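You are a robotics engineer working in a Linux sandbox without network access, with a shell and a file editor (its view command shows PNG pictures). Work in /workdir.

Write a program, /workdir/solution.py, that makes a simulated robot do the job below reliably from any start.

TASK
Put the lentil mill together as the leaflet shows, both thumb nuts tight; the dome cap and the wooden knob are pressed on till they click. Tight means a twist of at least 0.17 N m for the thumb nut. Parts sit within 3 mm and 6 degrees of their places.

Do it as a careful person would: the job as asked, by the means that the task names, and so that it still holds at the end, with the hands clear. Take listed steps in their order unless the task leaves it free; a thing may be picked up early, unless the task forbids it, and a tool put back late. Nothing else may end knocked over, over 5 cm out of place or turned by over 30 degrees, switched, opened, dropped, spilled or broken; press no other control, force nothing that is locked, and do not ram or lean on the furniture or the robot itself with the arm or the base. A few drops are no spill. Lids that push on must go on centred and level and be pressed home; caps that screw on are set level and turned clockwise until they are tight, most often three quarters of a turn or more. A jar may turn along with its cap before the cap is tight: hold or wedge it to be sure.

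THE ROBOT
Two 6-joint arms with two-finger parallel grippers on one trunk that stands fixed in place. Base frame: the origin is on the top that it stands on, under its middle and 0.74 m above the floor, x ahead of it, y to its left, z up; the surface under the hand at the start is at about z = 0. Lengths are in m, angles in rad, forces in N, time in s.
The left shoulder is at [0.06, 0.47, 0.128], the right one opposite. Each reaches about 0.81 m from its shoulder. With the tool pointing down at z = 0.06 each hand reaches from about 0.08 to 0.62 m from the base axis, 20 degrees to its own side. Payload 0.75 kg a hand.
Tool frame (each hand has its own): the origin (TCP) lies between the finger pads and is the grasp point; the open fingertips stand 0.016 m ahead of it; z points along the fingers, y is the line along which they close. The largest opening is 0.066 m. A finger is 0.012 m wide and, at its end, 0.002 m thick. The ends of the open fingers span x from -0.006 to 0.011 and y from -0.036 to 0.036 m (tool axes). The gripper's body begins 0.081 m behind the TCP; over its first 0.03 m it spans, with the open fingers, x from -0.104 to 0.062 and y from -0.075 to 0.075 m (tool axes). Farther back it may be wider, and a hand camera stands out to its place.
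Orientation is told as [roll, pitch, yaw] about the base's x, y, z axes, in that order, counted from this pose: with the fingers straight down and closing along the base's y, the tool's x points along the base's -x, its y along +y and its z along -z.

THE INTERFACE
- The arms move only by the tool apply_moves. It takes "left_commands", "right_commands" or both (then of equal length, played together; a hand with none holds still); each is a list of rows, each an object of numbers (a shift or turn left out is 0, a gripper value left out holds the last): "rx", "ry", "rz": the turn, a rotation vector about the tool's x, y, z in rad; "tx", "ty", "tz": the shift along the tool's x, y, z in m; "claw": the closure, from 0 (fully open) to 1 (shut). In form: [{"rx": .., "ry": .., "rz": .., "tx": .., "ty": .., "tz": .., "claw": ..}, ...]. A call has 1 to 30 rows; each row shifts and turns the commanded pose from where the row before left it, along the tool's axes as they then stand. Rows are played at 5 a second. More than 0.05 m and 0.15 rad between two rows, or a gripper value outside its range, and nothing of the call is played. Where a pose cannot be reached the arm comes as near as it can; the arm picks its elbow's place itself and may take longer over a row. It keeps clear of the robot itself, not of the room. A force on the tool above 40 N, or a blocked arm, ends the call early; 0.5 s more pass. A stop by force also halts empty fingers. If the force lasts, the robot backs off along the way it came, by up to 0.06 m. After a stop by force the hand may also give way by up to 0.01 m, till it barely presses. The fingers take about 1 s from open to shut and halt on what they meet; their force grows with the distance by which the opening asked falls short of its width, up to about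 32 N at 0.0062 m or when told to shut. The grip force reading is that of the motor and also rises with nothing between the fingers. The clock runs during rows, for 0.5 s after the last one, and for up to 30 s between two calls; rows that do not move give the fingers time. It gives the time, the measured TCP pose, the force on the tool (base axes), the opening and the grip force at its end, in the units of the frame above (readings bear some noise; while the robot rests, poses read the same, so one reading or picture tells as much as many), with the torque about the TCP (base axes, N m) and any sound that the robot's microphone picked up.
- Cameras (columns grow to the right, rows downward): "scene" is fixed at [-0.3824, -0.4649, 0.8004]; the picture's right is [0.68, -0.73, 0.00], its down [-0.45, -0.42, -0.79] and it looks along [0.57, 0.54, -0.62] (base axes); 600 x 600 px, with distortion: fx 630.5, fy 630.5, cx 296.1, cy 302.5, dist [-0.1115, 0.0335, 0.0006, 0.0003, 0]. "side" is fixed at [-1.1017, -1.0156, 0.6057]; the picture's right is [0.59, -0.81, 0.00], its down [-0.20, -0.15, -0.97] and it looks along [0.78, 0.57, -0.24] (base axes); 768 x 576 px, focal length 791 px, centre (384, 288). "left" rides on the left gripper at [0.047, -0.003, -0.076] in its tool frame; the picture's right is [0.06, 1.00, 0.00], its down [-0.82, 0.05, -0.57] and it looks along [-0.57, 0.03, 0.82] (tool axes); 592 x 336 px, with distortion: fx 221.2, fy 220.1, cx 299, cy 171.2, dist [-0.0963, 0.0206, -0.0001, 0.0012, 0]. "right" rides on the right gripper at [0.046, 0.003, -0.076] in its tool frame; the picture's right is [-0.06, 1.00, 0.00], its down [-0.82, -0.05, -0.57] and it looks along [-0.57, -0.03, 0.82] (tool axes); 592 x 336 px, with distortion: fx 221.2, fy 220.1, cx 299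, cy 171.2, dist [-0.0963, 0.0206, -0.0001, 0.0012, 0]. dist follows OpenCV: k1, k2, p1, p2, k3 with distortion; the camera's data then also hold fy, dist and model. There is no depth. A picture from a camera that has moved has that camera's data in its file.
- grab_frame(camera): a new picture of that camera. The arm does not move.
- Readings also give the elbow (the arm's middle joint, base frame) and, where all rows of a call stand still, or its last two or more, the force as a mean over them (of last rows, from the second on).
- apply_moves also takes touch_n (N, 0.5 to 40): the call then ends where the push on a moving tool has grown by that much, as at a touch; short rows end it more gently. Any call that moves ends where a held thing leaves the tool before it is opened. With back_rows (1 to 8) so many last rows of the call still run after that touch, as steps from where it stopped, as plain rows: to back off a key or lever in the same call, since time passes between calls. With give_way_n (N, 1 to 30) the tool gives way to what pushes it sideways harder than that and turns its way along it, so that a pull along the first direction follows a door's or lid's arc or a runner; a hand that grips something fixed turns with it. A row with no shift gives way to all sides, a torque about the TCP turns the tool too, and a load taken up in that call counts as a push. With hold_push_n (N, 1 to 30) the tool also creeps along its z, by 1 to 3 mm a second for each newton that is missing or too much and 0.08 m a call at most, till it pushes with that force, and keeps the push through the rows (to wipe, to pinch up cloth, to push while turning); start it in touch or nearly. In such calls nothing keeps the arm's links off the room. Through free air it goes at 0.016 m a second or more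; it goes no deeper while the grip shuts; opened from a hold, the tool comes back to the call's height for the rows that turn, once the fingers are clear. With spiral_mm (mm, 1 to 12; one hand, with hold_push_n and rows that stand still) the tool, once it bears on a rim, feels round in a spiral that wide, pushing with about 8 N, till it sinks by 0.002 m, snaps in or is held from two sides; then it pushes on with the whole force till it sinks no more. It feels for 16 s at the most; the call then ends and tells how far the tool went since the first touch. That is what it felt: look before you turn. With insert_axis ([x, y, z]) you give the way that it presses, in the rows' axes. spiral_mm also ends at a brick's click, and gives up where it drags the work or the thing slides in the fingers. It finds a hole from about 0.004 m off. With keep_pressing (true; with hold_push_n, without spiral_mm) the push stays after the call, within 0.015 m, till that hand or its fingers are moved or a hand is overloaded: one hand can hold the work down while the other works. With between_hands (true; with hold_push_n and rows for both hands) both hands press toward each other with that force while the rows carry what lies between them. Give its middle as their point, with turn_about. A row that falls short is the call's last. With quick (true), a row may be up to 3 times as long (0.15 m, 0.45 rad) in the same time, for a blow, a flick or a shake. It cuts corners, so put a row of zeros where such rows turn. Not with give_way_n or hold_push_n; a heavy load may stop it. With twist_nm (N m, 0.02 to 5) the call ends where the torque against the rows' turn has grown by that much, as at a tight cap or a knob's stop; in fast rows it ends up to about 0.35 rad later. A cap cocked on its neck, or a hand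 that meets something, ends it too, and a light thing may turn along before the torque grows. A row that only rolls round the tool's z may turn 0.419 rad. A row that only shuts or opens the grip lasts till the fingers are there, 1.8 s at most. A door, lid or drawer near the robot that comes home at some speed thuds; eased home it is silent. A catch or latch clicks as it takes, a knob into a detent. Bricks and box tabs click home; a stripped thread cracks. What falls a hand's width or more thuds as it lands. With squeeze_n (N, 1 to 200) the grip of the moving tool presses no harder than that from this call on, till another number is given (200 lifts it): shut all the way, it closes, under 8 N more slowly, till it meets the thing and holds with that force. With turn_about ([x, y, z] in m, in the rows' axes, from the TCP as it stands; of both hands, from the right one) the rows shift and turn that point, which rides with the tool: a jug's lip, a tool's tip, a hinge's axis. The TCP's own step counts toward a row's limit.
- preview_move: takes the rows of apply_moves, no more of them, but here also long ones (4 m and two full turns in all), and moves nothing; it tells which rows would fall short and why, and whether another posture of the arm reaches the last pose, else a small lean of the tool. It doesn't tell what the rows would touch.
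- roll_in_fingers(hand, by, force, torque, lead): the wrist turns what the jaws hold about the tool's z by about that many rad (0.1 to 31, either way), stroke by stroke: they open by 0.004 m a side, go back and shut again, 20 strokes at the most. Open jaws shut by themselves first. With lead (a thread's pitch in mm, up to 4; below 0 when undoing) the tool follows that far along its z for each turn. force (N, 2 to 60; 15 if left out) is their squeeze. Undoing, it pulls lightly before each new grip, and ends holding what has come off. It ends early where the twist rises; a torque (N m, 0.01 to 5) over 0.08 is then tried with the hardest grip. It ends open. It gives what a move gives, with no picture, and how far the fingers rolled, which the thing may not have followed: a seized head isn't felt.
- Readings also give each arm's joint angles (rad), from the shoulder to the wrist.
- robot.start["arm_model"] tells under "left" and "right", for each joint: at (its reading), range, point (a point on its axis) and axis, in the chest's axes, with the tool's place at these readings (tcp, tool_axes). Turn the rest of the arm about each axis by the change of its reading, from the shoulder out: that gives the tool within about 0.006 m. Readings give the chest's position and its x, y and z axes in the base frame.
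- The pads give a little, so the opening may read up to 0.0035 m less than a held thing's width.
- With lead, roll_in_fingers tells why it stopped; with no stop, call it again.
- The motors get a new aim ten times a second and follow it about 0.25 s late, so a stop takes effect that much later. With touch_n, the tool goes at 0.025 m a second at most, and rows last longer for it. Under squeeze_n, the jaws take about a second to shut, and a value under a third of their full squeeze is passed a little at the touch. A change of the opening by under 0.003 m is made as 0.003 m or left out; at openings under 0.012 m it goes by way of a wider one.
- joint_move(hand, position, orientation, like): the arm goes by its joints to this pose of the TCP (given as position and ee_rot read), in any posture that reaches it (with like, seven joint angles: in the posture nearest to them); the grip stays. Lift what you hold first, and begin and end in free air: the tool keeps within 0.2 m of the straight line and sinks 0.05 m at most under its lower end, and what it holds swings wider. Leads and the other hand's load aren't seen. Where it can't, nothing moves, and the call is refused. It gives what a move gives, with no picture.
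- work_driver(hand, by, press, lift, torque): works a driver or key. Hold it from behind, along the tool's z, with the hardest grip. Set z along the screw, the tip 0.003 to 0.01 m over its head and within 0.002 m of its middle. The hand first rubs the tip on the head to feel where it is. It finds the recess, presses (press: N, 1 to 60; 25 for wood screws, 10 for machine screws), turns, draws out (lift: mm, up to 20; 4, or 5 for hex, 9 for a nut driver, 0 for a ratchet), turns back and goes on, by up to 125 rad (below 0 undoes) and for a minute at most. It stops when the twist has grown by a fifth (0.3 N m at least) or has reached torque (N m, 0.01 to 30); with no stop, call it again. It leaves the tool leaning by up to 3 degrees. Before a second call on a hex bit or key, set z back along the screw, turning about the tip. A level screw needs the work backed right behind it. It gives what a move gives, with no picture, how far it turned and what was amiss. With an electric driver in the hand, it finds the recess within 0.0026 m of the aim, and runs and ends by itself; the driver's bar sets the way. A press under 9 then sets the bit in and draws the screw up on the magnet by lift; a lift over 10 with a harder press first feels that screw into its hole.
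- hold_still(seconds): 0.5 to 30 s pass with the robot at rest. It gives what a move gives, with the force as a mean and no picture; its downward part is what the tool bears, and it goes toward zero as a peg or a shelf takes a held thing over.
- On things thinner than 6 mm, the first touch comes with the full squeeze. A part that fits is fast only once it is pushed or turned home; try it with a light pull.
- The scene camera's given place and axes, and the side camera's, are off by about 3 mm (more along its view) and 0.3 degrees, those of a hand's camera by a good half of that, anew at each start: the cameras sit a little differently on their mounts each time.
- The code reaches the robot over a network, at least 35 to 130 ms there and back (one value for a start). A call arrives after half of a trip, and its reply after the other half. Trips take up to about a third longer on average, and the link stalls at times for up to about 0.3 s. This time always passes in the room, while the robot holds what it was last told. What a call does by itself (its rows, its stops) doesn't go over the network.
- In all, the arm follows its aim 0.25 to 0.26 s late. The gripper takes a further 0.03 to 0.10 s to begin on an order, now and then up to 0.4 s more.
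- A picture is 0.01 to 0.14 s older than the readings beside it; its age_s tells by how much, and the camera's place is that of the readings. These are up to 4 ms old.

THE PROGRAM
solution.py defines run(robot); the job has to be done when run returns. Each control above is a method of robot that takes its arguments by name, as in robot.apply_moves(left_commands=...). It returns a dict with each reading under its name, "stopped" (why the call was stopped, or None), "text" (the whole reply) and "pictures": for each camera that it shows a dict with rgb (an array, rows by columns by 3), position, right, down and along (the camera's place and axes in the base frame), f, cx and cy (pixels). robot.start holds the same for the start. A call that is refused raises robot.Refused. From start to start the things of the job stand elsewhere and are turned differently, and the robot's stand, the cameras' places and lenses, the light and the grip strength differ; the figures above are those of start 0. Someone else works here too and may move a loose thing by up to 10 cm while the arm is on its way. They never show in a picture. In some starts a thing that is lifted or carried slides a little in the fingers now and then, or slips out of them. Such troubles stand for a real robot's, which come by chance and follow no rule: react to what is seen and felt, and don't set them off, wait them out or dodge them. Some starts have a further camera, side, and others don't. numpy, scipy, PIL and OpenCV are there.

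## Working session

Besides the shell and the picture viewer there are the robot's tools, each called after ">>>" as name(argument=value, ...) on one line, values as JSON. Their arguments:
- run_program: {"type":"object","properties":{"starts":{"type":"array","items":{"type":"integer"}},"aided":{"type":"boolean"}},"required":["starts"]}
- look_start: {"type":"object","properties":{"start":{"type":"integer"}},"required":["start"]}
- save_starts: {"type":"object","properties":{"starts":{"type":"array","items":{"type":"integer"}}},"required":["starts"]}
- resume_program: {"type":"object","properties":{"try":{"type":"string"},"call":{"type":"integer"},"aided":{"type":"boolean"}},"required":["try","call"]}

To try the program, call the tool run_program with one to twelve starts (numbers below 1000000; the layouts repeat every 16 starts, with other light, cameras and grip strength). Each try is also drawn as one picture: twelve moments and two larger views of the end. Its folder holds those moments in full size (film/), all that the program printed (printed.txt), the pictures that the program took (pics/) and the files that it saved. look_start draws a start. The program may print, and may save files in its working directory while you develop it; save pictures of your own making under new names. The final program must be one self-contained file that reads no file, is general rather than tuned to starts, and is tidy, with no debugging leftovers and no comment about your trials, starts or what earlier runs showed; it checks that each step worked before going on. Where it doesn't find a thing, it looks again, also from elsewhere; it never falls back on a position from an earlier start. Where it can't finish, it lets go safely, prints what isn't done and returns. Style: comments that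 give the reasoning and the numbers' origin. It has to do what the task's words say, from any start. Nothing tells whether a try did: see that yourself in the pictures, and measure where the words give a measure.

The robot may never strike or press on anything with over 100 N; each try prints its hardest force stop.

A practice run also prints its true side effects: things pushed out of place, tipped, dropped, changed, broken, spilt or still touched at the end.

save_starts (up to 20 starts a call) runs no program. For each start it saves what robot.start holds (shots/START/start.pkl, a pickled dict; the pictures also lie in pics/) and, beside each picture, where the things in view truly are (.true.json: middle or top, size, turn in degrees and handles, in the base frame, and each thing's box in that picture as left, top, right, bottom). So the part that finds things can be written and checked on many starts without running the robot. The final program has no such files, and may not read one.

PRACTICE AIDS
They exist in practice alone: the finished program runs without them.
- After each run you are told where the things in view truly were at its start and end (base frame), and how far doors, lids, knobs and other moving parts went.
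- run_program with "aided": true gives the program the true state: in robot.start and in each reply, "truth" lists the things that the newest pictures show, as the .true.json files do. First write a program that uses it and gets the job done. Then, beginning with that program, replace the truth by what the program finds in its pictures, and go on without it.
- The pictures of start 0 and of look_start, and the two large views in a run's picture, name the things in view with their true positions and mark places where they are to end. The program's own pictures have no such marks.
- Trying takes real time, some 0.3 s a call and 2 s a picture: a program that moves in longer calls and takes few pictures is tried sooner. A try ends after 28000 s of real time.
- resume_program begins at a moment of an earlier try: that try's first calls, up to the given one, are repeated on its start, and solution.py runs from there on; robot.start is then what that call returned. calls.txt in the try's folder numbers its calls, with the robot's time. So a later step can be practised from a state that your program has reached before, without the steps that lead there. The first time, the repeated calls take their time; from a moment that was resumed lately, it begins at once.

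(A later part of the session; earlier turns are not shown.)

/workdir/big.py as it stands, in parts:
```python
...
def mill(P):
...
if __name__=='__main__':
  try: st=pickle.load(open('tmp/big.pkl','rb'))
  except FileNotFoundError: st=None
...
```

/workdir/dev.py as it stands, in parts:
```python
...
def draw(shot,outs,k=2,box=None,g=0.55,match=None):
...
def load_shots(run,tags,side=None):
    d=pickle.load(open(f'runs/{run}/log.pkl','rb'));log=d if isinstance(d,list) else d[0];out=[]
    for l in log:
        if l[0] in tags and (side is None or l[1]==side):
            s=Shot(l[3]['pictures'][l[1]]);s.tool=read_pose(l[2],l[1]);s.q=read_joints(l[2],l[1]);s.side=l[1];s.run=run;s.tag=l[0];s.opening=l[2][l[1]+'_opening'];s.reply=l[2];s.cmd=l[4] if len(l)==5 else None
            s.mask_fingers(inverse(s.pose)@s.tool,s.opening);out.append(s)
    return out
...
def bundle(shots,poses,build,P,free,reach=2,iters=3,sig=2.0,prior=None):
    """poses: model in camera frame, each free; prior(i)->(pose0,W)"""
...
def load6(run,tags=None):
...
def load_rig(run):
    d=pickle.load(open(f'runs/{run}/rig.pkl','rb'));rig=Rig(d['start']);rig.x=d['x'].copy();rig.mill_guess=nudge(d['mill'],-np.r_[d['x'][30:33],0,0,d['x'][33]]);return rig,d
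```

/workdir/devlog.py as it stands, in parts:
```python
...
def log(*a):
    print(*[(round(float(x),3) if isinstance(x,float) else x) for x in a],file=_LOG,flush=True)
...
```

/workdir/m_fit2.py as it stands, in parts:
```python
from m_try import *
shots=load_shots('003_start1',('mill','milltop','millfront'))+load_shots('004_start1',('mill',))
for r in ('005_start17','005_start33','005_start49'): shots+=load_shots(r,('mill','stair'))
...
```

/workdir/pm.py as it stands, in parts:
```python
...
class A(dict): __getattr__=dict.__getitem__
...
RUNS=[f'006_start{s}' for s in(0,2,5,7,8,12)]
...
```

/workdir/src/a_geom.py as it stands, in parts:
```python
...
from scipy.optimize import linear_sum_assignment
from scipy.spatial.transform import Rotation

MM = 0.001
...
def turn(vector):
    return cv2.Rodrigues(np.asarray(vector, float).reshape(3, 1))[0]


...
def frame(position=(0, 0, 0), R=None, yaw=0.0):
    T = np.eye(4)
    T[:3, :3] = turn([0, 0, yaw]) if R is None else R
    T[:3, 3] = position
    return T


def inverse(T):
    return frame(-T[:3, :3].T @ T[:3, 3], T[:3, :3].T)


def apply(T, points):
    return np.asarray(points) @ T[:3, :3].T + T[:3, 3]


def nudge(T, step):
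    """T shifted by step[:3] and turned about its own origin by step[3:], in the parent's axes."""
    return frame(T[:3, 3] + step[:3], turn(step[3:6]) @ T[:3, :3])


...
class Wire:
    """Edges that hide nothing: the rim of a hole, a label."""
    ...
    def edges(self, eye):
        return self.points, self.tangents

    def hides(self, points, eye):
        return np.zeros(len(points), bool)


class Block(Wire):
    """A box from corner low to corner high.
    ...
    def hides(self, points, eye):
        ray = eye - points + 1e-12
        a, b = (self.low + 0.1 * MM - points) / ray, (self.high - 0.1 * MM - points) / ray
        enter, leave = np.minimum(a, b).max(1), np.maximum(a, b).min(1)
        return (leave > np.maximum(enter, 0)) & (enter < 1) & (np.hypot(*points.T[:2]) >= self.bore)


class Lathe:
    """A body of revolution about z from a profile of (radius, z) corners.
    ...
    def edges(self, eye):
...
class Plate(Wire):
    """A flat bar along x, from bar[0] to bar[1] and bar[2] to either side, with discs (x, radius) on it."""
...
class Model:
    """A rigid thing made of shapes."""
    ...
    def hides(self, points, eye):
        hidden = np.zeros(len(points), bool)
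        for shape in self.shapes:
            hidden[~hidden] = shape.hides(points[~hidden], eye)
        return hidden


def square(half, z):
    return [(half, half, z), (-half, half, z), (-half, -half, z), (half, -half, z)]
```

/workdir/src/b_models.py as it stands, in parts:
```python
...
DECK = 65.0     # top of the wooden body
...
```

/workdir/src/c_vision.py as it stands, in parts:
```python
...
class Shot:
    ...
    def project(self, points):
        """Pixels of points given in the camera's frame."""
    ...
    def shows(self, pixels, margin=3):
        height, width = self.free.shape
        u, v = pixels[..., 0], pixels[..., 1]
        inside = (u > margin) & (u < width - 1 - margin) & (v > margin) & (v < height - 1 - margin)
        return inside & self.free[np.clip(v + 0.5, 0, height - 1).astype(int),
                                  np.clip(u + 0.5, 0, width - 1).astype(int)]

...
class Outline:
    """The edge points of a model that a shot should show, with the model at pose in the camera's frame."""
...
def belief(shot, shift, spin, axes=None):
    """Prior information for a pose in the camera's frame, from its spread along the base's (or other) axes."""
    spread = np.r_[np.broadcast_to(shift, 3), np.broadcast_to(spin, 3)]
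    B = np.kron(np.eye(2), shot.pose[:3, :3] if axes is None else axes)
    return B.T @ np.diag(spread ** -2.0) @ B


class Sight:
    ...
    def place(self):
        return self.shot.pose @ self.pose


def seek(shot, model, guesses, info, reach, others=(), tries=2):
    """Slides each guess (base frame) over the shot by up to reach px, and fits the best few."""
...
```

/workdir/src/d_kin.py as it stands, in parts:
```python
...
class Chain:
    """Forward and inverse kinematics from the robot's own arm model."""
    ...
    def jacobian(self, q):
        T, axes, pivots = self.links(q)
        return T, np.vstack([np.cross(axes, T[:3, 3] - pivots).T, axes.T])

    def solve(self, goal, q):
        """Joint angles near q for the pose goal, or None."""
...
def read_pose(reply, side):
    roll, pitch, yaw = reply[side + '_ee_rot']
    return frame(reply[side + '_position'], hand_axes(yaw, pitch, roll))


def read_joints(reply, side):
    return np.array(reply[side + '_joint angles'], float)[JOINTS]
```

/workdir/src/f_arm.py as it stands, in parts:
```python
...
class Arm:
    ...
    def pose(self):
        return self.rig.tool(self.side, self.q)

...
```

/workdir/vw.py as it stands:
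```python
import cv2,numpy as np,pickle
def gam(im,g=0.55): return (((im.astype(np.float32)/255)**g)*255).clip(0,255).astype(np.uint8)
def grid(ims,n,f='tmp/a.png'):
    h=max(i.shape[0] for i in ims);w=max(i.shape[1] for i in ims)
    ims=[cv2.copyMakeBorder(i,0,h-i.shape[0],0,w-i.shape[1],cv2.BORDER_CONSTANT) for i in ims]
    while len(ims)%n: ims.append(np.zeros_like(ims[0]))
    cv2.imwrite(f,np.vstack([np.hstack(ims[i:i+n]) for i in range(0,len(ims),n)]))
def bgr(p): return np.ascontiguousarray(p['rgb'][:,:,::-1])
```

View /workdir/tmp/a.png

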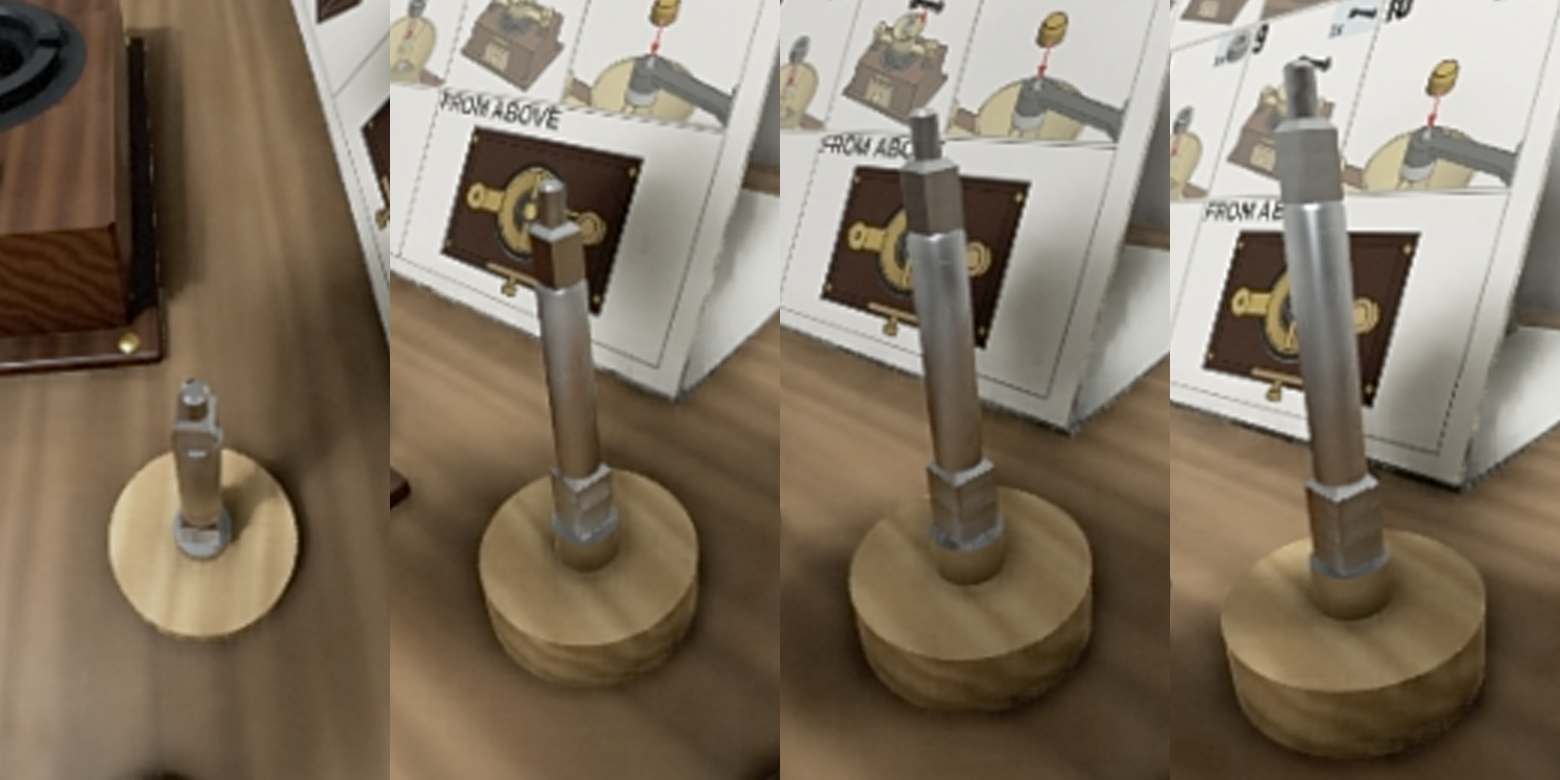

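```bash
cd /workdir && cat > t3.py <<'EOF'
from big import *
def spin(P):
    p=A(P)
    return Model(Lathe([(27,0),(27,17),(0,17)],rims=[0,1],pitch=2),Lathe([(p.rc,17),(p.rc,p.z1),(0,p.z1)],rims=[0,1],pitch=1),
      Block((-p.a,-p.a,p.z1),(p.a,p.a,p.z2),1,skip=()),Lathe([(p.r,p.z2),(p.r,p.z3),(0,p.z3)],rims=[1],pitch=1.5),Block((-p.b,-p.b,p.z3),(p.b,p.b,p.z4),1),
      Lathe([(p.rp,p.z5),(p.rp,p.H-.5),(p.rp-.5,p.H),(0,p.H)],rims=[0,2],pitch=0.8))
P=dict(rc=8,z1=27,a=5,z2=42,r=5,z3=93,b=3.5,z4=103,rp=2.2,z5=105,H=113)
S=load_shots('003_start1',['spindle']);M=spin(P);G=frame((0.416,-0.093,0),yaw=np.radians(-100));poses=[]
for s in S:
    best=None
    for rx in(-.04,0,.04):
      for ry in (-.04,0,.04):
        for dz in(-0.005,0.003):
          e=seek(s,M,[nudge(G,np.r_[0,0,dz,rx,ry,0])],belief(s,0.01,0.04),25)
          if best is None or e.score>best.score: best=e
    poses.append(best.pose);print(round(best.score,2),end=' ')
pr=[(p,belief(s,0.01,0.05)) for s,p in zip(S,poses)]
st=pickle.load(open('tmp/big.pkl','rb'))
for i,run in enumerate(RUNS):
    rig,d=load_rig(run);rig.x=st['x'][i];G=st['G'][i][st['names'][i].index('spindle')]
    for s in load6(run,['spindle','survey','mill']):
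        rig.place(s)
        if np.linalg.norm(s.pose[:3,3]-G[:3,3])>0.3: continue
        e=seek(s,M,[G],belief(s,0.001,0.004),4)
        if e and e.score>0.35 and e.count>150: S.append(s);poses.append(e.pose);pr.append((inverse(s.pose)@G,belief(s,0.0007,0.004)))
print(len(S))
for r in(3,2,2): P,poses,sd=bundle(S,poses,spin,P,[k for k in P if k!='H'],reach=r,prior=lambda i:pr[i])
print({k:round(v,2) for k,v in P.items()})
ims=[]
for i in(3,4,5,8):
    o=Outline(S[i],spin(P),poses[i]);c=(o.pixels.max(0)+o.pixels.min(0))/2;ims.append(draw(S[i],[o],3,(c[0],c[1],130,260),match=2))
top=np.hstack(ims);ims=[]
rig,d=load_rig(RUNS[0]);rig.x=st['x'][0];Mm=mill(st['P']['mill'])
for s in load6(RUNS[0]):
    if not s.side: continue
    rig.place(s);pose=inverse(s.pose)@st['G'][0][0];e=inverse(pose)[:3,3]-[-0.052,0,0.025];c=s.project(apply(pose,np.array([-0.052,0,0.025])))
    if e[0]<-0.05 and s.shows(c,30): ims.append((e[0]/np.linalg.norm(e)**2,draw(s,[],4.333,(c[0],c[1],120,100),g=0.4)))
ims=[i[1] for i in sorted(ims,key=lambda x:x[0])[:3]]
grid([top,np.hstack(ims)],1)
EOF
python t3.py
```

```text
0.65 0.66 0.67 0.63 0.64 0.63 35
{'rc': 7.95, 'z1': 27.04, 'a': 4.98, 'z2': 42.83, 'r': 4.94, 'z3': 93.32, 'b': 3.54, 'z4': 103.7, 'rp': 2.3, 'z5': 105.22, 'H': 113}Traceback (most recent call last):
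  File "/workdir/t3.py", line 39, in <module>
    grid([top,np.hstack(ims)],1)
              ~~~~~~~~~^^^^^
    return _nx.concatenate(arrs, 1, dtype=dtype, casting=casting)
           ~~~~~~~~~~~~~~~^^^^^^^^^^^^^^^^^^^^^^^^^^^^^^^^^^^^^^^
ValueError: all the input array dimensions except for the concatenation axis must match exactly, but along dimension 0, the array at index 0 has size 433 and the array at index 1 has size 434
```

View /workdir/tmp/a.png

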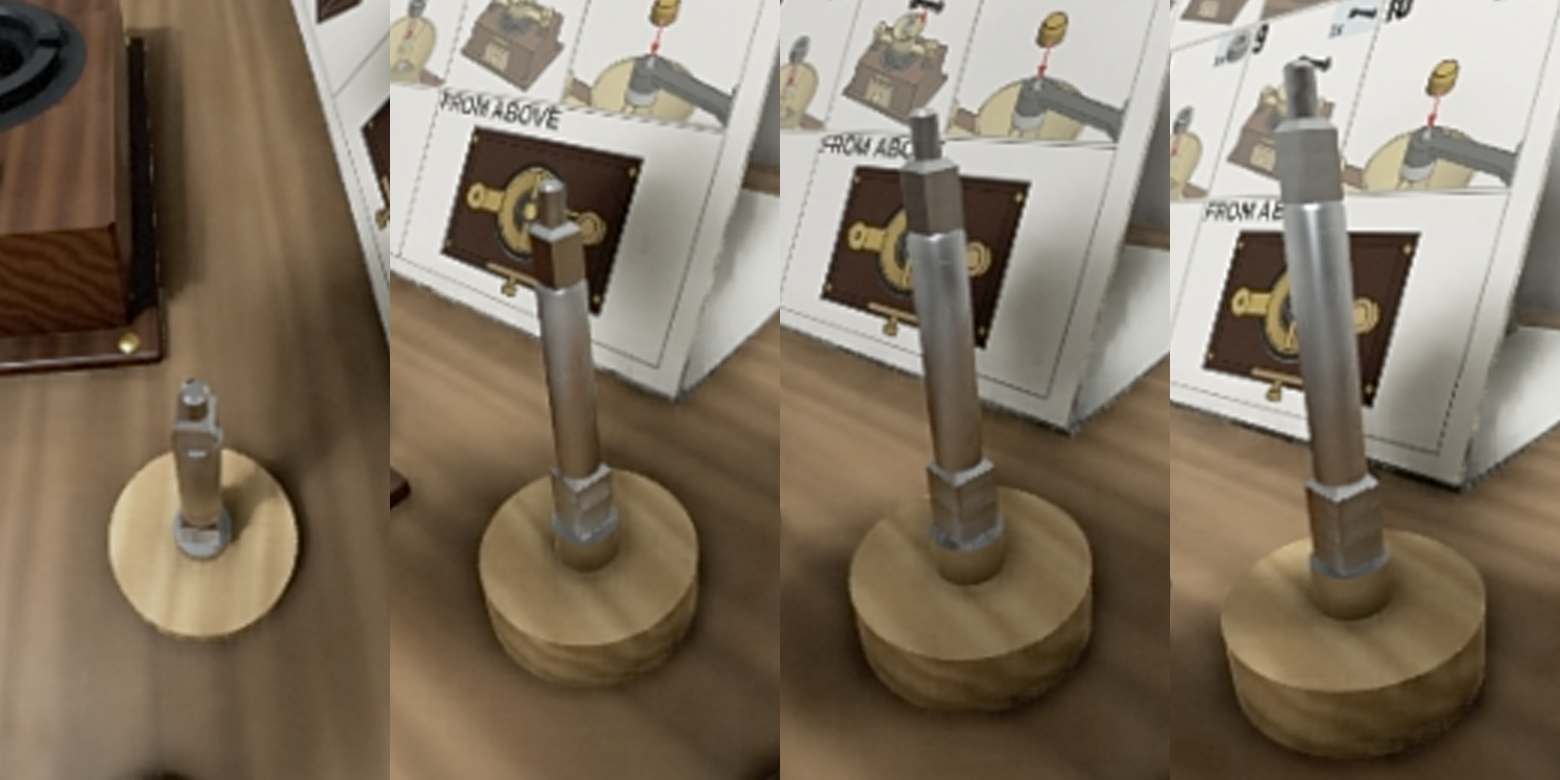

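```bash
cd /workdir && sed -i 's/4.333/4/; s/^grid(\[top,np.hstack(ims)\],1)/grid([np.hstack(ims)],1)/' t3.py && python t3.py
```

```text
0.65 0.66 0.67 0.63 0.64 0.63 35
{'rc': 7.95, 'z1': 27.04, 'a': 4.98, 'z2': 42.83, 'r': 4.94, 'z3': 93.32, 'b': 3.54, 'z4': 103.7, 'rp': 2.3, 'z5': 105.22, 'H': 113}
```

View /workdir/tmp/a.png

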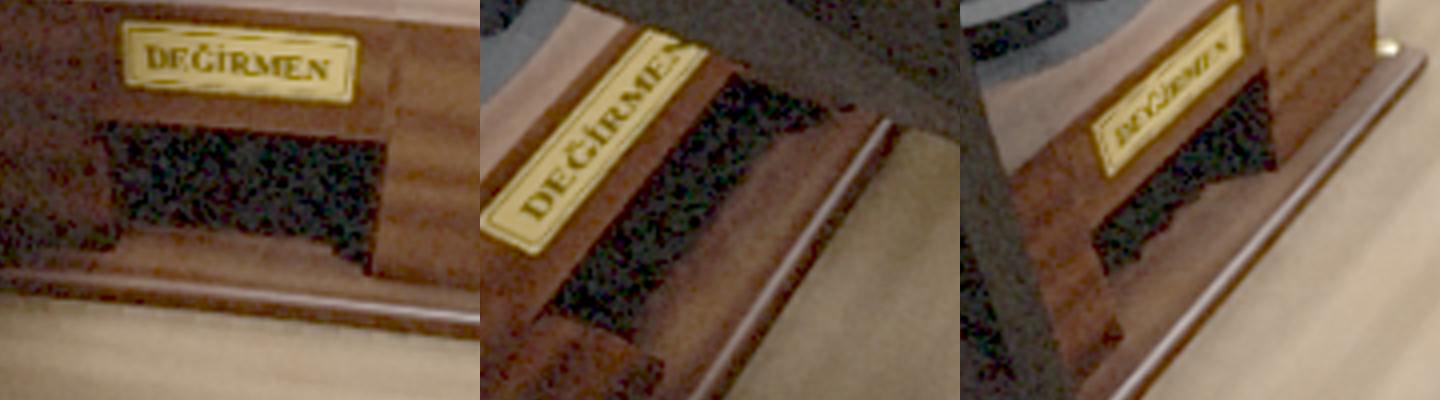

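```bash
cd /workdir
sed -n 1,40p fr2.py | cut -c1-220; python - <<'EOF'
import pickle
d=pickle.load(open('/workdir/runs/005_start17/log.pkl','rb'));log=d if isinstance(d,list) else d[0]
from collections import Counter
print(Counter((l[0],l[1],len(l)) for l in log))
l=[l for l in log if l[0]=='stair'][0] if any(l[0]=='stair' for l in log) else log[10]
print([type(x) for x in l]);print(l[2]['text'])
EOF
```

```text
from dev import *
np.set_printoptions(precision=0,linewidth=260)
for run in ('005_start17','005_start49'):
    log,fr,st=pickle.load(open(f'runs/{run}/log.pkl','rb'))
    C=Chain(st,'left');S=[f for f in fr if f[0]=='stair']
    qc=np.array([f[1] for f in S]);qm=np.array([C.solve(read_pose(f[2],'left'),read_joints(f[2],'left')) for f in S])
    sg=np.array([1,1,-1,1,1,1])
    print(' '.join(f'{x:3.0f}' for x in (qc-qc[0])[:,0]*1000))
    for j in range(6): print(' '.join(f'{x:3.0f}' for x in (qc-qm)[:,j]*1000*sg[j]))
    print()
Counter({('mill', 'left', 5): 22, ('stair', 'left', 5): 11, ('finger', 'left', 5): 7})
[<class 'str'>, <class 'str'>, <class 'dict'>, <class 'dict'>, <class 'numpy.ndarray'>]
time: 21.7
left_position: [0.3473, 0.0754, 0.1446]
left_ee_rot: [0.003, -0.007, -0.897]
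left_wrist_force: [1.3, -1.3, 2.9]
left_mean force: [0.94, -1.9, 2.94]
left_torque: [0.11, 0.02, 0.06]
left_opening: 0.0656
left_finger_force: 0.2
left_joint angles: [0.942, 0.466, 0.0, 1.189, -0.003, 1.482, 0.045]
left_elbow: [0.1701, 0.3181, 0.3689]
right_position: [0.3003, -0.303, 0.2489]
right_ee_rot: [0.007, 0.005, -0.003]
right_wrist_force: [1.7, 2.1, 0.7]
right_mean force: [2.16, 2.76, 0.95]
right_torque: [-0.05, 0.02, -0.08]
right_opening: 0.066
right_finger_force: 0.0
right_joint angles: [0.6, -0.218, 0.0, 1.74, 0.009, 1.621, 0.604]
right_elbow: [0.054, -0.474, 0.4341]
left joints allow a turn about the tool's z of: [2.967, -2.967]
chest position: [-0.0001, 0.0001, 0.1281]
chest axes: [[1.0, 0.0, 0.0], [0.0, 1.0, 0.0], [0.0, 0.0, 1.0]]
```

```bash
cd /workdir && cat > t4.py <<'EOF'
from dev import *
X=[];Y=[]
for run in ('005_start17','005_start33','005_start49'):
    log,fr,st=pickle.load(open(f'runs/{run}/log.pkl','rb'));C=Chain(st,'left');X=[];Y=[]
    for f in fr:
        r=f[2]
        if 'left_mean force' not in r or np.ndim(f[1])!=1 or len(f[1])!=6: continue
        q=C.solve(read_pose(r,'left'),read_joints(r,'left'));T,J=C.jacobian(q)
        if np.abs(f[1]-q).max()>0.05: continue
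        X.append(f[1]-q);Y.append(J.T@np.r_[r['left_mean force'],r['left_torque']])
    X=np.array(X);Y=np.array(Y);print(run,len(X))
    for j in range(6):
        p=np.polyfit(X[:,j],Y[:,j],1);print('  j',j,'k',(-p[0]).round(1),'zero at',(-p[1]/p[0]*1000).round(1),'res',np.std(Y[:,j]-np.polyval(p,X[:,j])).round(3),'range',(np.percentile(X[:,j],[3,97])*1000).round(1))
print(C.axes.round(2),C.range)
EOF
python t4.py
```

```text
005_start17 3
  j 0 k 22.2 zero at 3.6 res 0.073 range [-2.9  5.3]
  j 1 k 16.5 zero at -25.7 res 0.745 range [-23.7   2.7]
  j 2 k 457.7 zero at 8.9 res 0.35 range [ 4.7 15.4]
  j 3 k 22.3 zero at -0.4 res 0.095 range [-5.1  3.3]
  j 4 k -1187.2 zero at -7.0 res 0.493 range [-8.9 -6. ]
  j 5 k 42.0 zero at 0.4 res 0.021 range [-2.1  2. ]
005_start33 3
  j 0 k 52.7 zero at 2.0 res 0.036 range [-4.3  3.2]
  j 1 k -48.1 zero at -6.3 res 0.874 range [-19.8  -2. ]
  j 2 k 170.1 zero at 5.0 res 2.184 range [-1.6 18.9]
  j 3 k 45.1 zero at 6.9 res 0.056 range [3.8 9.2]
  j 4 k -170.3 zero at -1.2 res 1.754 range [-7.   0.2]
  j 5 k 67.2 zero at -5.3 res 0.042 range [-6.9 -4.5]
005_start49 3
  j 0 k 51.6 zero at 2.8 res 0.074 range [-2.5  5.1]
  j 1 k -20.8 zero at 9.9 res 0.975 range [-19.4   3. ]
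  j 2 k 230.5 zero at 6.1 res 1.586 range [-3.6 16.9]
  j 3 k 33.8 zero at 3.6 res 0.015 range [-1.1  6.7]
  j 4 k -218.2 zero at -0.8 res 1.555 range [-5.9  3.7]
  j 5 k 9.8 zero at -1.5 res 0.033 range [-7.1  0.6]
[[ 0.    0.   -1.  ]
 [ 0.76  0.65  0.  ]
 [ 0.76  0.65  0.  ]
 [-0.64  0.76 -0.1 ]
 [ 0.76  0.65 -0.  ]
 [ 0.01 -0.02  1.  ]] [[-3.054  3.054]
 [-1.815  1.222]
 [ 0.035  3.107]
 [-3.054  3.054]
 [-1.833  2.199]
 [-3.054  3.054]]
```

```bash
cd /workdir && sed -i "s/if 'left_mean force' not in r or np.ndim/if np.ndim/; s/r\['left_mean force'\]/r['left_wrist_force']/; s/^print(C.axes.*//" t4.py && python t4.py
```

```text
005_start17 55
  j 0 k 42.0 zero at 0.3 res 0.224 range [-6.2  6.7]
  j 1 k -24.8 zero at -21.3 res 0.651 range [-26.4   4.3]
  j 2 k 245.8 zero at 6.5 res 1.486 range [-3.8 17. ]
  j 3 k 31.5 zero at 0.2 res 0.153 range [-5.6  6.6]
  j 4 k -137.2 zero at -3.8 res 1.541 range [-12.    1.5]
  j 5 k 15.3 zero at 0.4 res 0.041 range [-6.5  7.8]
005_start33 55
  j 0 k 41.2 zero at 1.8 res 0.311 range [-7.5  6.5]
  j 1 k -22.4 zero at -18.6 res 0.582 range [-29.3   3. ]
  j 2 k 203.9 zero at 4.2 res 1.585 range [-6.9 16.6]
  j 3 k 32.7 zero at 6.4 res 0.165 range [-1.1 12.6]
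  j 4 k -37.8 zero at 3.3 res 1.526 range [-9.  2.]
  j 5 k 13.5 zero at -3.8 res 0.05 range [-12.    3.3]
005_start49 55
  j 0 k 42.7 zero at -0.2 res 0.233 range [-5.9  6.2]
  j 1 k -10.4 zero at -24.9 res 0.645 range [-23.8   5. ]
  j 2 k 293.6 zero at 4.8 res 1.315 range [-4.3 15.5]
  j 3 k 28.7 zero at 1.9 res 0.153 range [-3.9  6.8]
  j 4 k -89.2 zero at 0.3 res 1.53 range [-7.1  4.1]
  j 5 k 12.3 zero at -1.2 res 0.045 range [-6.5  8.7]
```

```bash
cd /workdir && cat > t4.py <<'EOF'
from dev import *
for run in ('005_start17','005_start49'):
    log,fr,st=pickle.load(open(f'runs/{run}/log.pkl','rb'));C=Chain(st,'left');X=[];Y=[]
    for f in fr:
        r=f[2]
        if np.ndim(f[1])!=1 or len(f[1])!=6: continue
        q=C.solve(read_pose(r,'left'),read_joints(r,'left'));T,J=C.jacobian(q)
        if np.abs(f[1]-q).max()>0.05: continue
        X.append(np.r_[f[1]-q,1]);Y.append(np.r_[J[:3].T@r['left_wrist_force'],J[3:].T@r['left_torque']])
    X=np.array(X);Y=np.array(Y);B=np.linalg.lstsq(X,Y,rcond=None)[0];print(run);print(np.c_[-B.T[:,:6].round(0),np.std(Y-X@B,0)])
EOF
python t4.py
```

```text
005_start17
[[ 53.      0.    -16.      7.    -20.    -10.      0.223]
 [ 30.     33.    173.    -36.    208.    -29.      0.418]
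 [ 27.    -94.    267.    -78.    409.    -49.      0.816]
 [ 27.     -1.     -6.      2.     -8.     -7.      0.091]
 [  6.    -97.    136.    -47.    239.    -26.      0.512]
 [ -0.     -0.      0.     -0.      0.     -0.      0.   ]
 [ -7.     -0.      4.     -5.      1.     -3.      0.027]
 [  3.     -0.     -8.      1.    -10.     -3.      0.07 ]
 [  3.     -0.     -8.      1.    -10.     -3.      0.07 ]
 [  3.      0.     -3.      4.     -2.      4.      0.032]
 [  3.     -0.     -9.      1.    -10.     -3.      0.07 ]
 [  7.     -0.     -3.      5.     -1.      3.      0.027]]
005_start49
[[  78.     -11.      -0.      -5.       1.       3.       0.218]
 [ -57.      41.     157.       7.     129.      36.       0.374]
 [ -78.     -95.     268.      -4.     312.      31.       0.715]
 [  35.      -6.      -0.       1.       2.      -1.       0.09 ]
 [ -39.    -101.     146.      -8.     197.      10.       0.447]
 [  -0.      -0.       0.      -0.       0.       0.       0.   ]
 [  -6.      -0.       1.      -5.      -0.      -5.       0.033]
 [  -3.       4.      -7.      -9.      -8.       2.       0.073]
 [  -3.       4.      -7.      -9.      -8.       2.       0.073]
 [  13.      -0.       2.       1.       0.       0.       0.027]
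 [  -3.       4.      -7.      -9.      -8.       2.       0.073]
 [   6.       0.      -1.       5.       0.       5.       0.033]]
```

```bash
cd /workdir && cp -r src tmp/src_v0 && python - <<'EOF'
s=open('src/a_geom.py').read()
s=s.replace("from scipy.spatial.transform import Rotation","from scipy.spatial import ConvexHull\nfrom scipy.spatial.transform import Rotation")
s=s.replace('''            hidden[~hidden] = shape.hides(points[~hidden], eye)
        return hidden
''','''            hidden[~hidden] = shape.hides(points[~hidden], eye)
        return hidden

    def cloud(self):
        """Points some 4 mm apart on all edges and outlines, to keep the hands clear of."""
        points = np.vstack([self.edges(np.array(eye, float))[0] for eye in ((9, 0, 0), (0, 9, 0), (6, 6, 0), (6, -6, 0))])
        return points[np.unique(np.round(points / (4 * MM)), axis=0, return_index=True)[1]]
''')
s+='''

def lattice(x, y, z, pitch=0.012):
    """Points that fill a box; each of x, y, z is a value or a (low, high) pair, in m."""
    spans = [np.linspace(np.min(s), np.max(s), 1 + int(np.ceil(np.ptp(s) / pitch))) for s in (x, y, z)]
    return np.stack(np.meshgrid(*spans), -1).reshape(-1, 3)
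'''
open('src/a_geom.py','w').write(s)
EOF
cat > src/b_models.py <<'EOF'


# ----------------------------------------------------------------------------
# The mill and its parts, in mm as measured in close pictures. Each frame has z
# up from the thing's foot. The mill's x runs from the drawer's side to the
# back, its y along the two studs.
# ----------------------------------------------------------------------------

PLINTH = 8.0           # also the floor of the drawer's opening
DECK = 66.0            # top of the wooden body
FRONT = -52.0
STUD_Y = 70.0
POST_TOP = DECK + 20   # the hopper's ears lie here
STUD_TOP = DECK + 34.8
BEARING = DECK - 10    # the spindle's shoulder stands here
BLOCK_TOP = 17.0       # and here in its wooden block
CRANK_LENGTH = 64.0


def mill_model():
    shapes = [
        Block((FRONT, -85, PLINTH), (-FRONT, 85, DECK), skip=('-z',), bore=20),
        Block((-61.5, -97.3, 0), (61.5, 97.3, PLINTH), skip=('+z',), pitch=6),
        Lathe([(41.9, DECK), (17.8, DECK), (17.8, DECK - 20)], rims=[0, 1], pitch=2.5),
        Lathe([(33, DECK), (33, DECK + 8), (26, DECK + 8), (26, DECK)], rims=[1, 2], slot=5, pitch=2.5),
        Lathe([(9, BEARING), (5.3, BEARING)]),
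        Wire([(FRONT - 0.3, y, DECK + z) for y, z in ((22.2, -16.4), (22.2, -3.9), (-22.2, -3.9), (-22.2, -16.4))],
             pitch=2.5),
        Wire([(FRONT, y, z) for y, z in ((31, PLINTH), (31, 41.8), (-31, 41.8), (-31, PLINTH))], False, 2.5)]
    for side in (-1, 1):
        shapes.append(Lathe([(10.8, DECK), (8.8, DECK + 4), (8.9, POST_TOP + 0.2), (3, POST_TOP + 0.2), (3, STUD_TOP),
                             (0, STUD_TOP)], rims=[0, 2, 4], place=frame((0, side * STUD_Y * MM, 0))))
        shapes += [Wire([(end * 32.6, side * 5, DECK + 8), (end * 25.6, side * 5, DECK + 8)], False)
                   for end in (-1, 1)]
    return Model(*shapes)


def drawer_model():
    """Origin behind the front plate; x runs toward the back."""
    return Model(
        Block((0, -28.1, 0), (87.2, -23.9, 31.8), skip=('+y', '-x', '+x')),
        Block((0, 23.9, 0), (87.2, 28.1, 31.8), skip=('-y', '-x', '+x')),
        Block((83, -28.1, 0), (87.2, 28.1, 31.8), skip=('-x',)),
        Wire([(3.8, -23.9, 31.8), (83, -23.9, 31.8), (83, 23.9, 31.8), (3.8, 23.9, 31.8)], pitch=3),
        Block((-5.6, -32.7, 0), (0, 32.7, 37.7)),
        Lathe([(4.5, 5.6), (4.5, 15.1), (8.4, 15.1), (8.4, 22.5), (0, 22.5)], rims=[2, 3],
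              place=frame((0, 0, 19 * MM), turn((0, -np.pi / 2, 0)))))


def spindle_model():
    """Origin under its shoulder; a 12 mm journal reaches below that."""
    return Model(
        Lathe([(8, 0), (8, 10), (0, 10)], rims=[0, 1], pitch=1),
        Block((-5, -5, 10), (5, 5, 25.9), 1),
        Lathe([(5, 25.9), (5, 76.3), (0, 76.3)], rims=[1]),
        Block((-3.5, -3.5, 76.3), (3.5, 3.5, 86.7), 1),
        Lathe([(2.3, 88.2), (2.3, 95.5), (1.8, 96), (0, 96)], rims=[0, 2], pitch=0.8))


def hopper_model():
    """The ears lie along x, the hub's two spokes along y."""
    ears = (-STUD_Y, STUD_Y)
    return Model(
        Lathe([(22.5, 3.5), (22.2, 12), (36.1, 36), (33.9, 36), (19.5, 12), (18.9, 3.5), (18.9, 0)],
              rims=[0, 2, 3, 5], pitch=2),
        Plate((*ears, 8.9), [(-STUD_Y, 12.1), (0, 27), (STUD_Y, 12.1)], 0, 3.5, 2, bore=19.4),
        Lathe([(9.6, 26.2), (9.6, 36), (5.4, 36), (5.4, 26.2)], rims=[0, 1, 2]),
        *[Lathe([(3.35, 3.5), (3.35, 0)], rims=[0], place=frame((x * MM, 0, 0))) for x in ears],
        *[Block((-2.5, y, 31), (2.5, y + 20.4, 34.5), 2, skip=('-y', '+y')) for y in (-30, 9.6)])


def ring_model():
    """The lugs lie along x."""
    return Model(Lathe([(23.9, 0), (23.9, 19.9), (18.9, 19.9), (15.7, 0)]),
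                 Block((23.9, -4, 0), (31, 4, 6.8), 1.2, skip=('-x',)),
                 Block((-31, -4, 0), (-23.9, 4, 6.8), 1.2, skip=('+x',)))


def crank_model():
    """Origin in the square hole; x runs toward the pin."""
    return Model(Plate((0, CRANK_LENGTH, 5.5), [(0, 10.5), (CRANK_LENGTH, 8.9)], 0, 11.5),
                 Wire(square(3.72, 11.5), pitch=1),
                 Lathe([(3.4, 11.5), (3.4, 24), (2.3, 25), (0, 25)], rims=[0, 2], pitch=1,
                       place=frame((CRANK_LENGTH * MM, 0, 0))))


def tube_model(outer, inner, height):
    return Model(Lathe([(outer, 0), (outer, height), (inner, height), (inner, 0)], rims=[0, 1, 2], pitch=1))


MILL = mill_model()
BLOCK = Model(Lathe([(27, -BLOCK_TOP), (27, 0), (0, 0)], rims=[0, 1], pitch=2))


class Kind:
    """A sort of part, and how it is held.

    fold is the order of its symmetry about z (0: round). The pads close on hold,
    across width, with the fingertips no lower than floor. spins lists the hand's
    headings in the part's frame, where only some will do. rest is the height of
    its frame where it lies about.
    """

    def __init__(self, name, model, fold, hold, width, floor, spins=None, rest=0.0):
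        self.name, self.model, self.fold, self.spins = name, model, fold, spins
        self.hold, self.width, self.floor, self.rest = np.array(hold) * MM, width * MM, floor * MM, rest * MM
        self.cloud = model.cloud()
        self.height = self.cloud[:, 2].max()

    def turns(self, step=np.pi / 12):
        """The turns about z that leave it looking the same."""
        return np.arange(0, 2 * np.pi - 1e-6, 2 * np.pi / self.fold if self.fold else step)


DRAWER = Kind('flour drawer', drawer_model(), 1, (26, 0, 20), 56.2, 10, (0, np.pi))
SPINDLE = Kind('spindle', spindle_model(), 4, (0, 0, 58), 10, 40, rest=BLOCK_TOP)
CONE = Kind('cone burr', Model(Lathe([(14.3, 0), (14, 10), (10.2, 20), (0, 20)], rims=[0, 2]),
                               Wire(square(5.2, 20), pitch=1)), 4, (0, 0, 8), 28.3, 2.5)
RING = Kind('ring burr', ring_model(), 2, (0, 0, 15), 47.8, 10)
HOPPER = Kind('hopper', hopper_model(), 2, (0, 0, 30), 19.2, 24, (np.pi / 2, -np.pi / 2))
NUT = Kind('thumb nut', tube_model(11.85, 2.9, 15), 0, (0, 0, 9), 23.7, 3.5)
COLLAR = Kind('spacer collar', tube_model(10.55, 5.15, 9.8), 0, (0, 0, 7), 21, 2)
CRANK = Kind('mill crank', crank_model(), 1, (22, 0, 8), 11, 2.5, (0, np.pi))
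CAP = Kind('dome cap', Model(Lathe([(8.45, 0), (8.5, 7.4), (8.3, 10.3), (5.8, 12.9), (3.7, 14.3), (0, 14.8)],
                                   rims=[0], pitch=0.5)), 0, (0, 0, 6), 17, 2)
KNOB = Kind('wooden knob', Model(Lathe([(8.2, 0), (10.2, 6.4), (13.1, 15.1), (13.4, 21.4), (12.6, 23.7), (8, 29.2),
                                        (0, 29.2)], rims=[0, 2, 3, 5], pitch=1)), 0, (0, 0, 18), 26.6, 11)


def seat(x, y, z, yaw=0.0):
    return frame(np.array([x, y, z]) * MM, yaw=yaw)


# The leaflet's steps, with each part's place in the mill's frame. The crank points at the right-hand stud.
STEPS = [(DRAWER, seat(FRONT, 0, PLINTH)),
         (SPINDLE, seat(0, 0, BEARING)),
         (CONE, seat(0, 0, DECK)),
         (RING, seat(0, 0, DECK)),
         (HOPPER, seat(0, 0, POST_TOP, np.pi / 2)),
         (NUT, seat(0, STUD_Y, POST_TOP + 3.5)),
         (NUT, seat(0, -STUD_Y, POST_TOP + 3.5)),
         (COLLAR, seat(0, 0, POST_TOP + 36)),
         (CRANK, seat(0, 0, BEARING + 76.3, -np.pi / 2)),
         (CAP, seat(0, 0, BEARING + 88)),
         (KNOB, seat(0, -CRANK_LENGTH, BEARING + 88, -np.pi / 2))]
EOF
python - <<'EOF'
import json,glob,numpy as np
seen=set()
for n in range(16):
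    T={}
    for f in glob.glob(f'/workdir/shots/{n}/pics/*.true.json'):
        t=json.load(open(f));t=t if isinstance(t,list) else t['things']
        for x in t: T[x['name']]=x
    l=T.get('mill leaflet');g=T.get('red tape gun')
    print(n,l and (l['centre'],l['size'],l['yaw'],l['tilt']),g and g['centre'])
EOF
```

```text
0 None None
1 ([0.587, 0.139, 0.133], [0.42, 0.193, 0.265], -91.0, 0) [0.364, -0.365, 0.029]
2 ([0.591, 0.018, 0.133], [0.42, 0.193, 0.265], -98.0, 0) [0.364, -0.365, 0.029]
3 None [0.364, -0.365, 0.029]
4 ([0.584, 0.121, 0.133], [0.42, 0.193, 0.265], -89.0, 0) [0.364, -0.365, 0.029]
5 ([0.62, 0.122, 0.133], [0.42, 0.193, 0.265], -89.0, 0) [0.364, -0.365, 0.029]
6 ([0.616, 0.02, 0.133], [0.42, 0.193, 0.265], -89.0, 0) [0.364, -0.365, 0.029]
7 ([0.604, 0.087, 0.133], [0.42, 0.193, 0.265], -84.0, 0) [0.364, -0.365, 0.029]
8 None None
9 ([0.568, -0.019, 0.133], [0.42, 0.193, 0.265], -92.0, 0) [0.364, -0.365, 0.029]
10 ([0.616, 0.153, 0.133], [0.42, 0.193, 0.265], -90.0, 0) [0.364, -0.365, 0.029]
11 ([0.585, 0.06, 0.133], [0.42, 0.193, 0.265], -92.0, 0) [0.364, -0.365, 0.029]
12 ([0.594, 0.085, 0.133], [0.42, 0.193, 0.265], -94.0, 0) [0.364, -0.365, 0.029]
13 ([0.625, 0.099, 0.133], [0.42, 0.193, 0.265], -88.0, 0) [0.364, -0.365, 0.029]
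14 None None
15 ([0.595, 0.098, 0.133], [0.42, 0.193, 0.265], -87.0, 0) [0.364, -0.365, 0.029]
```

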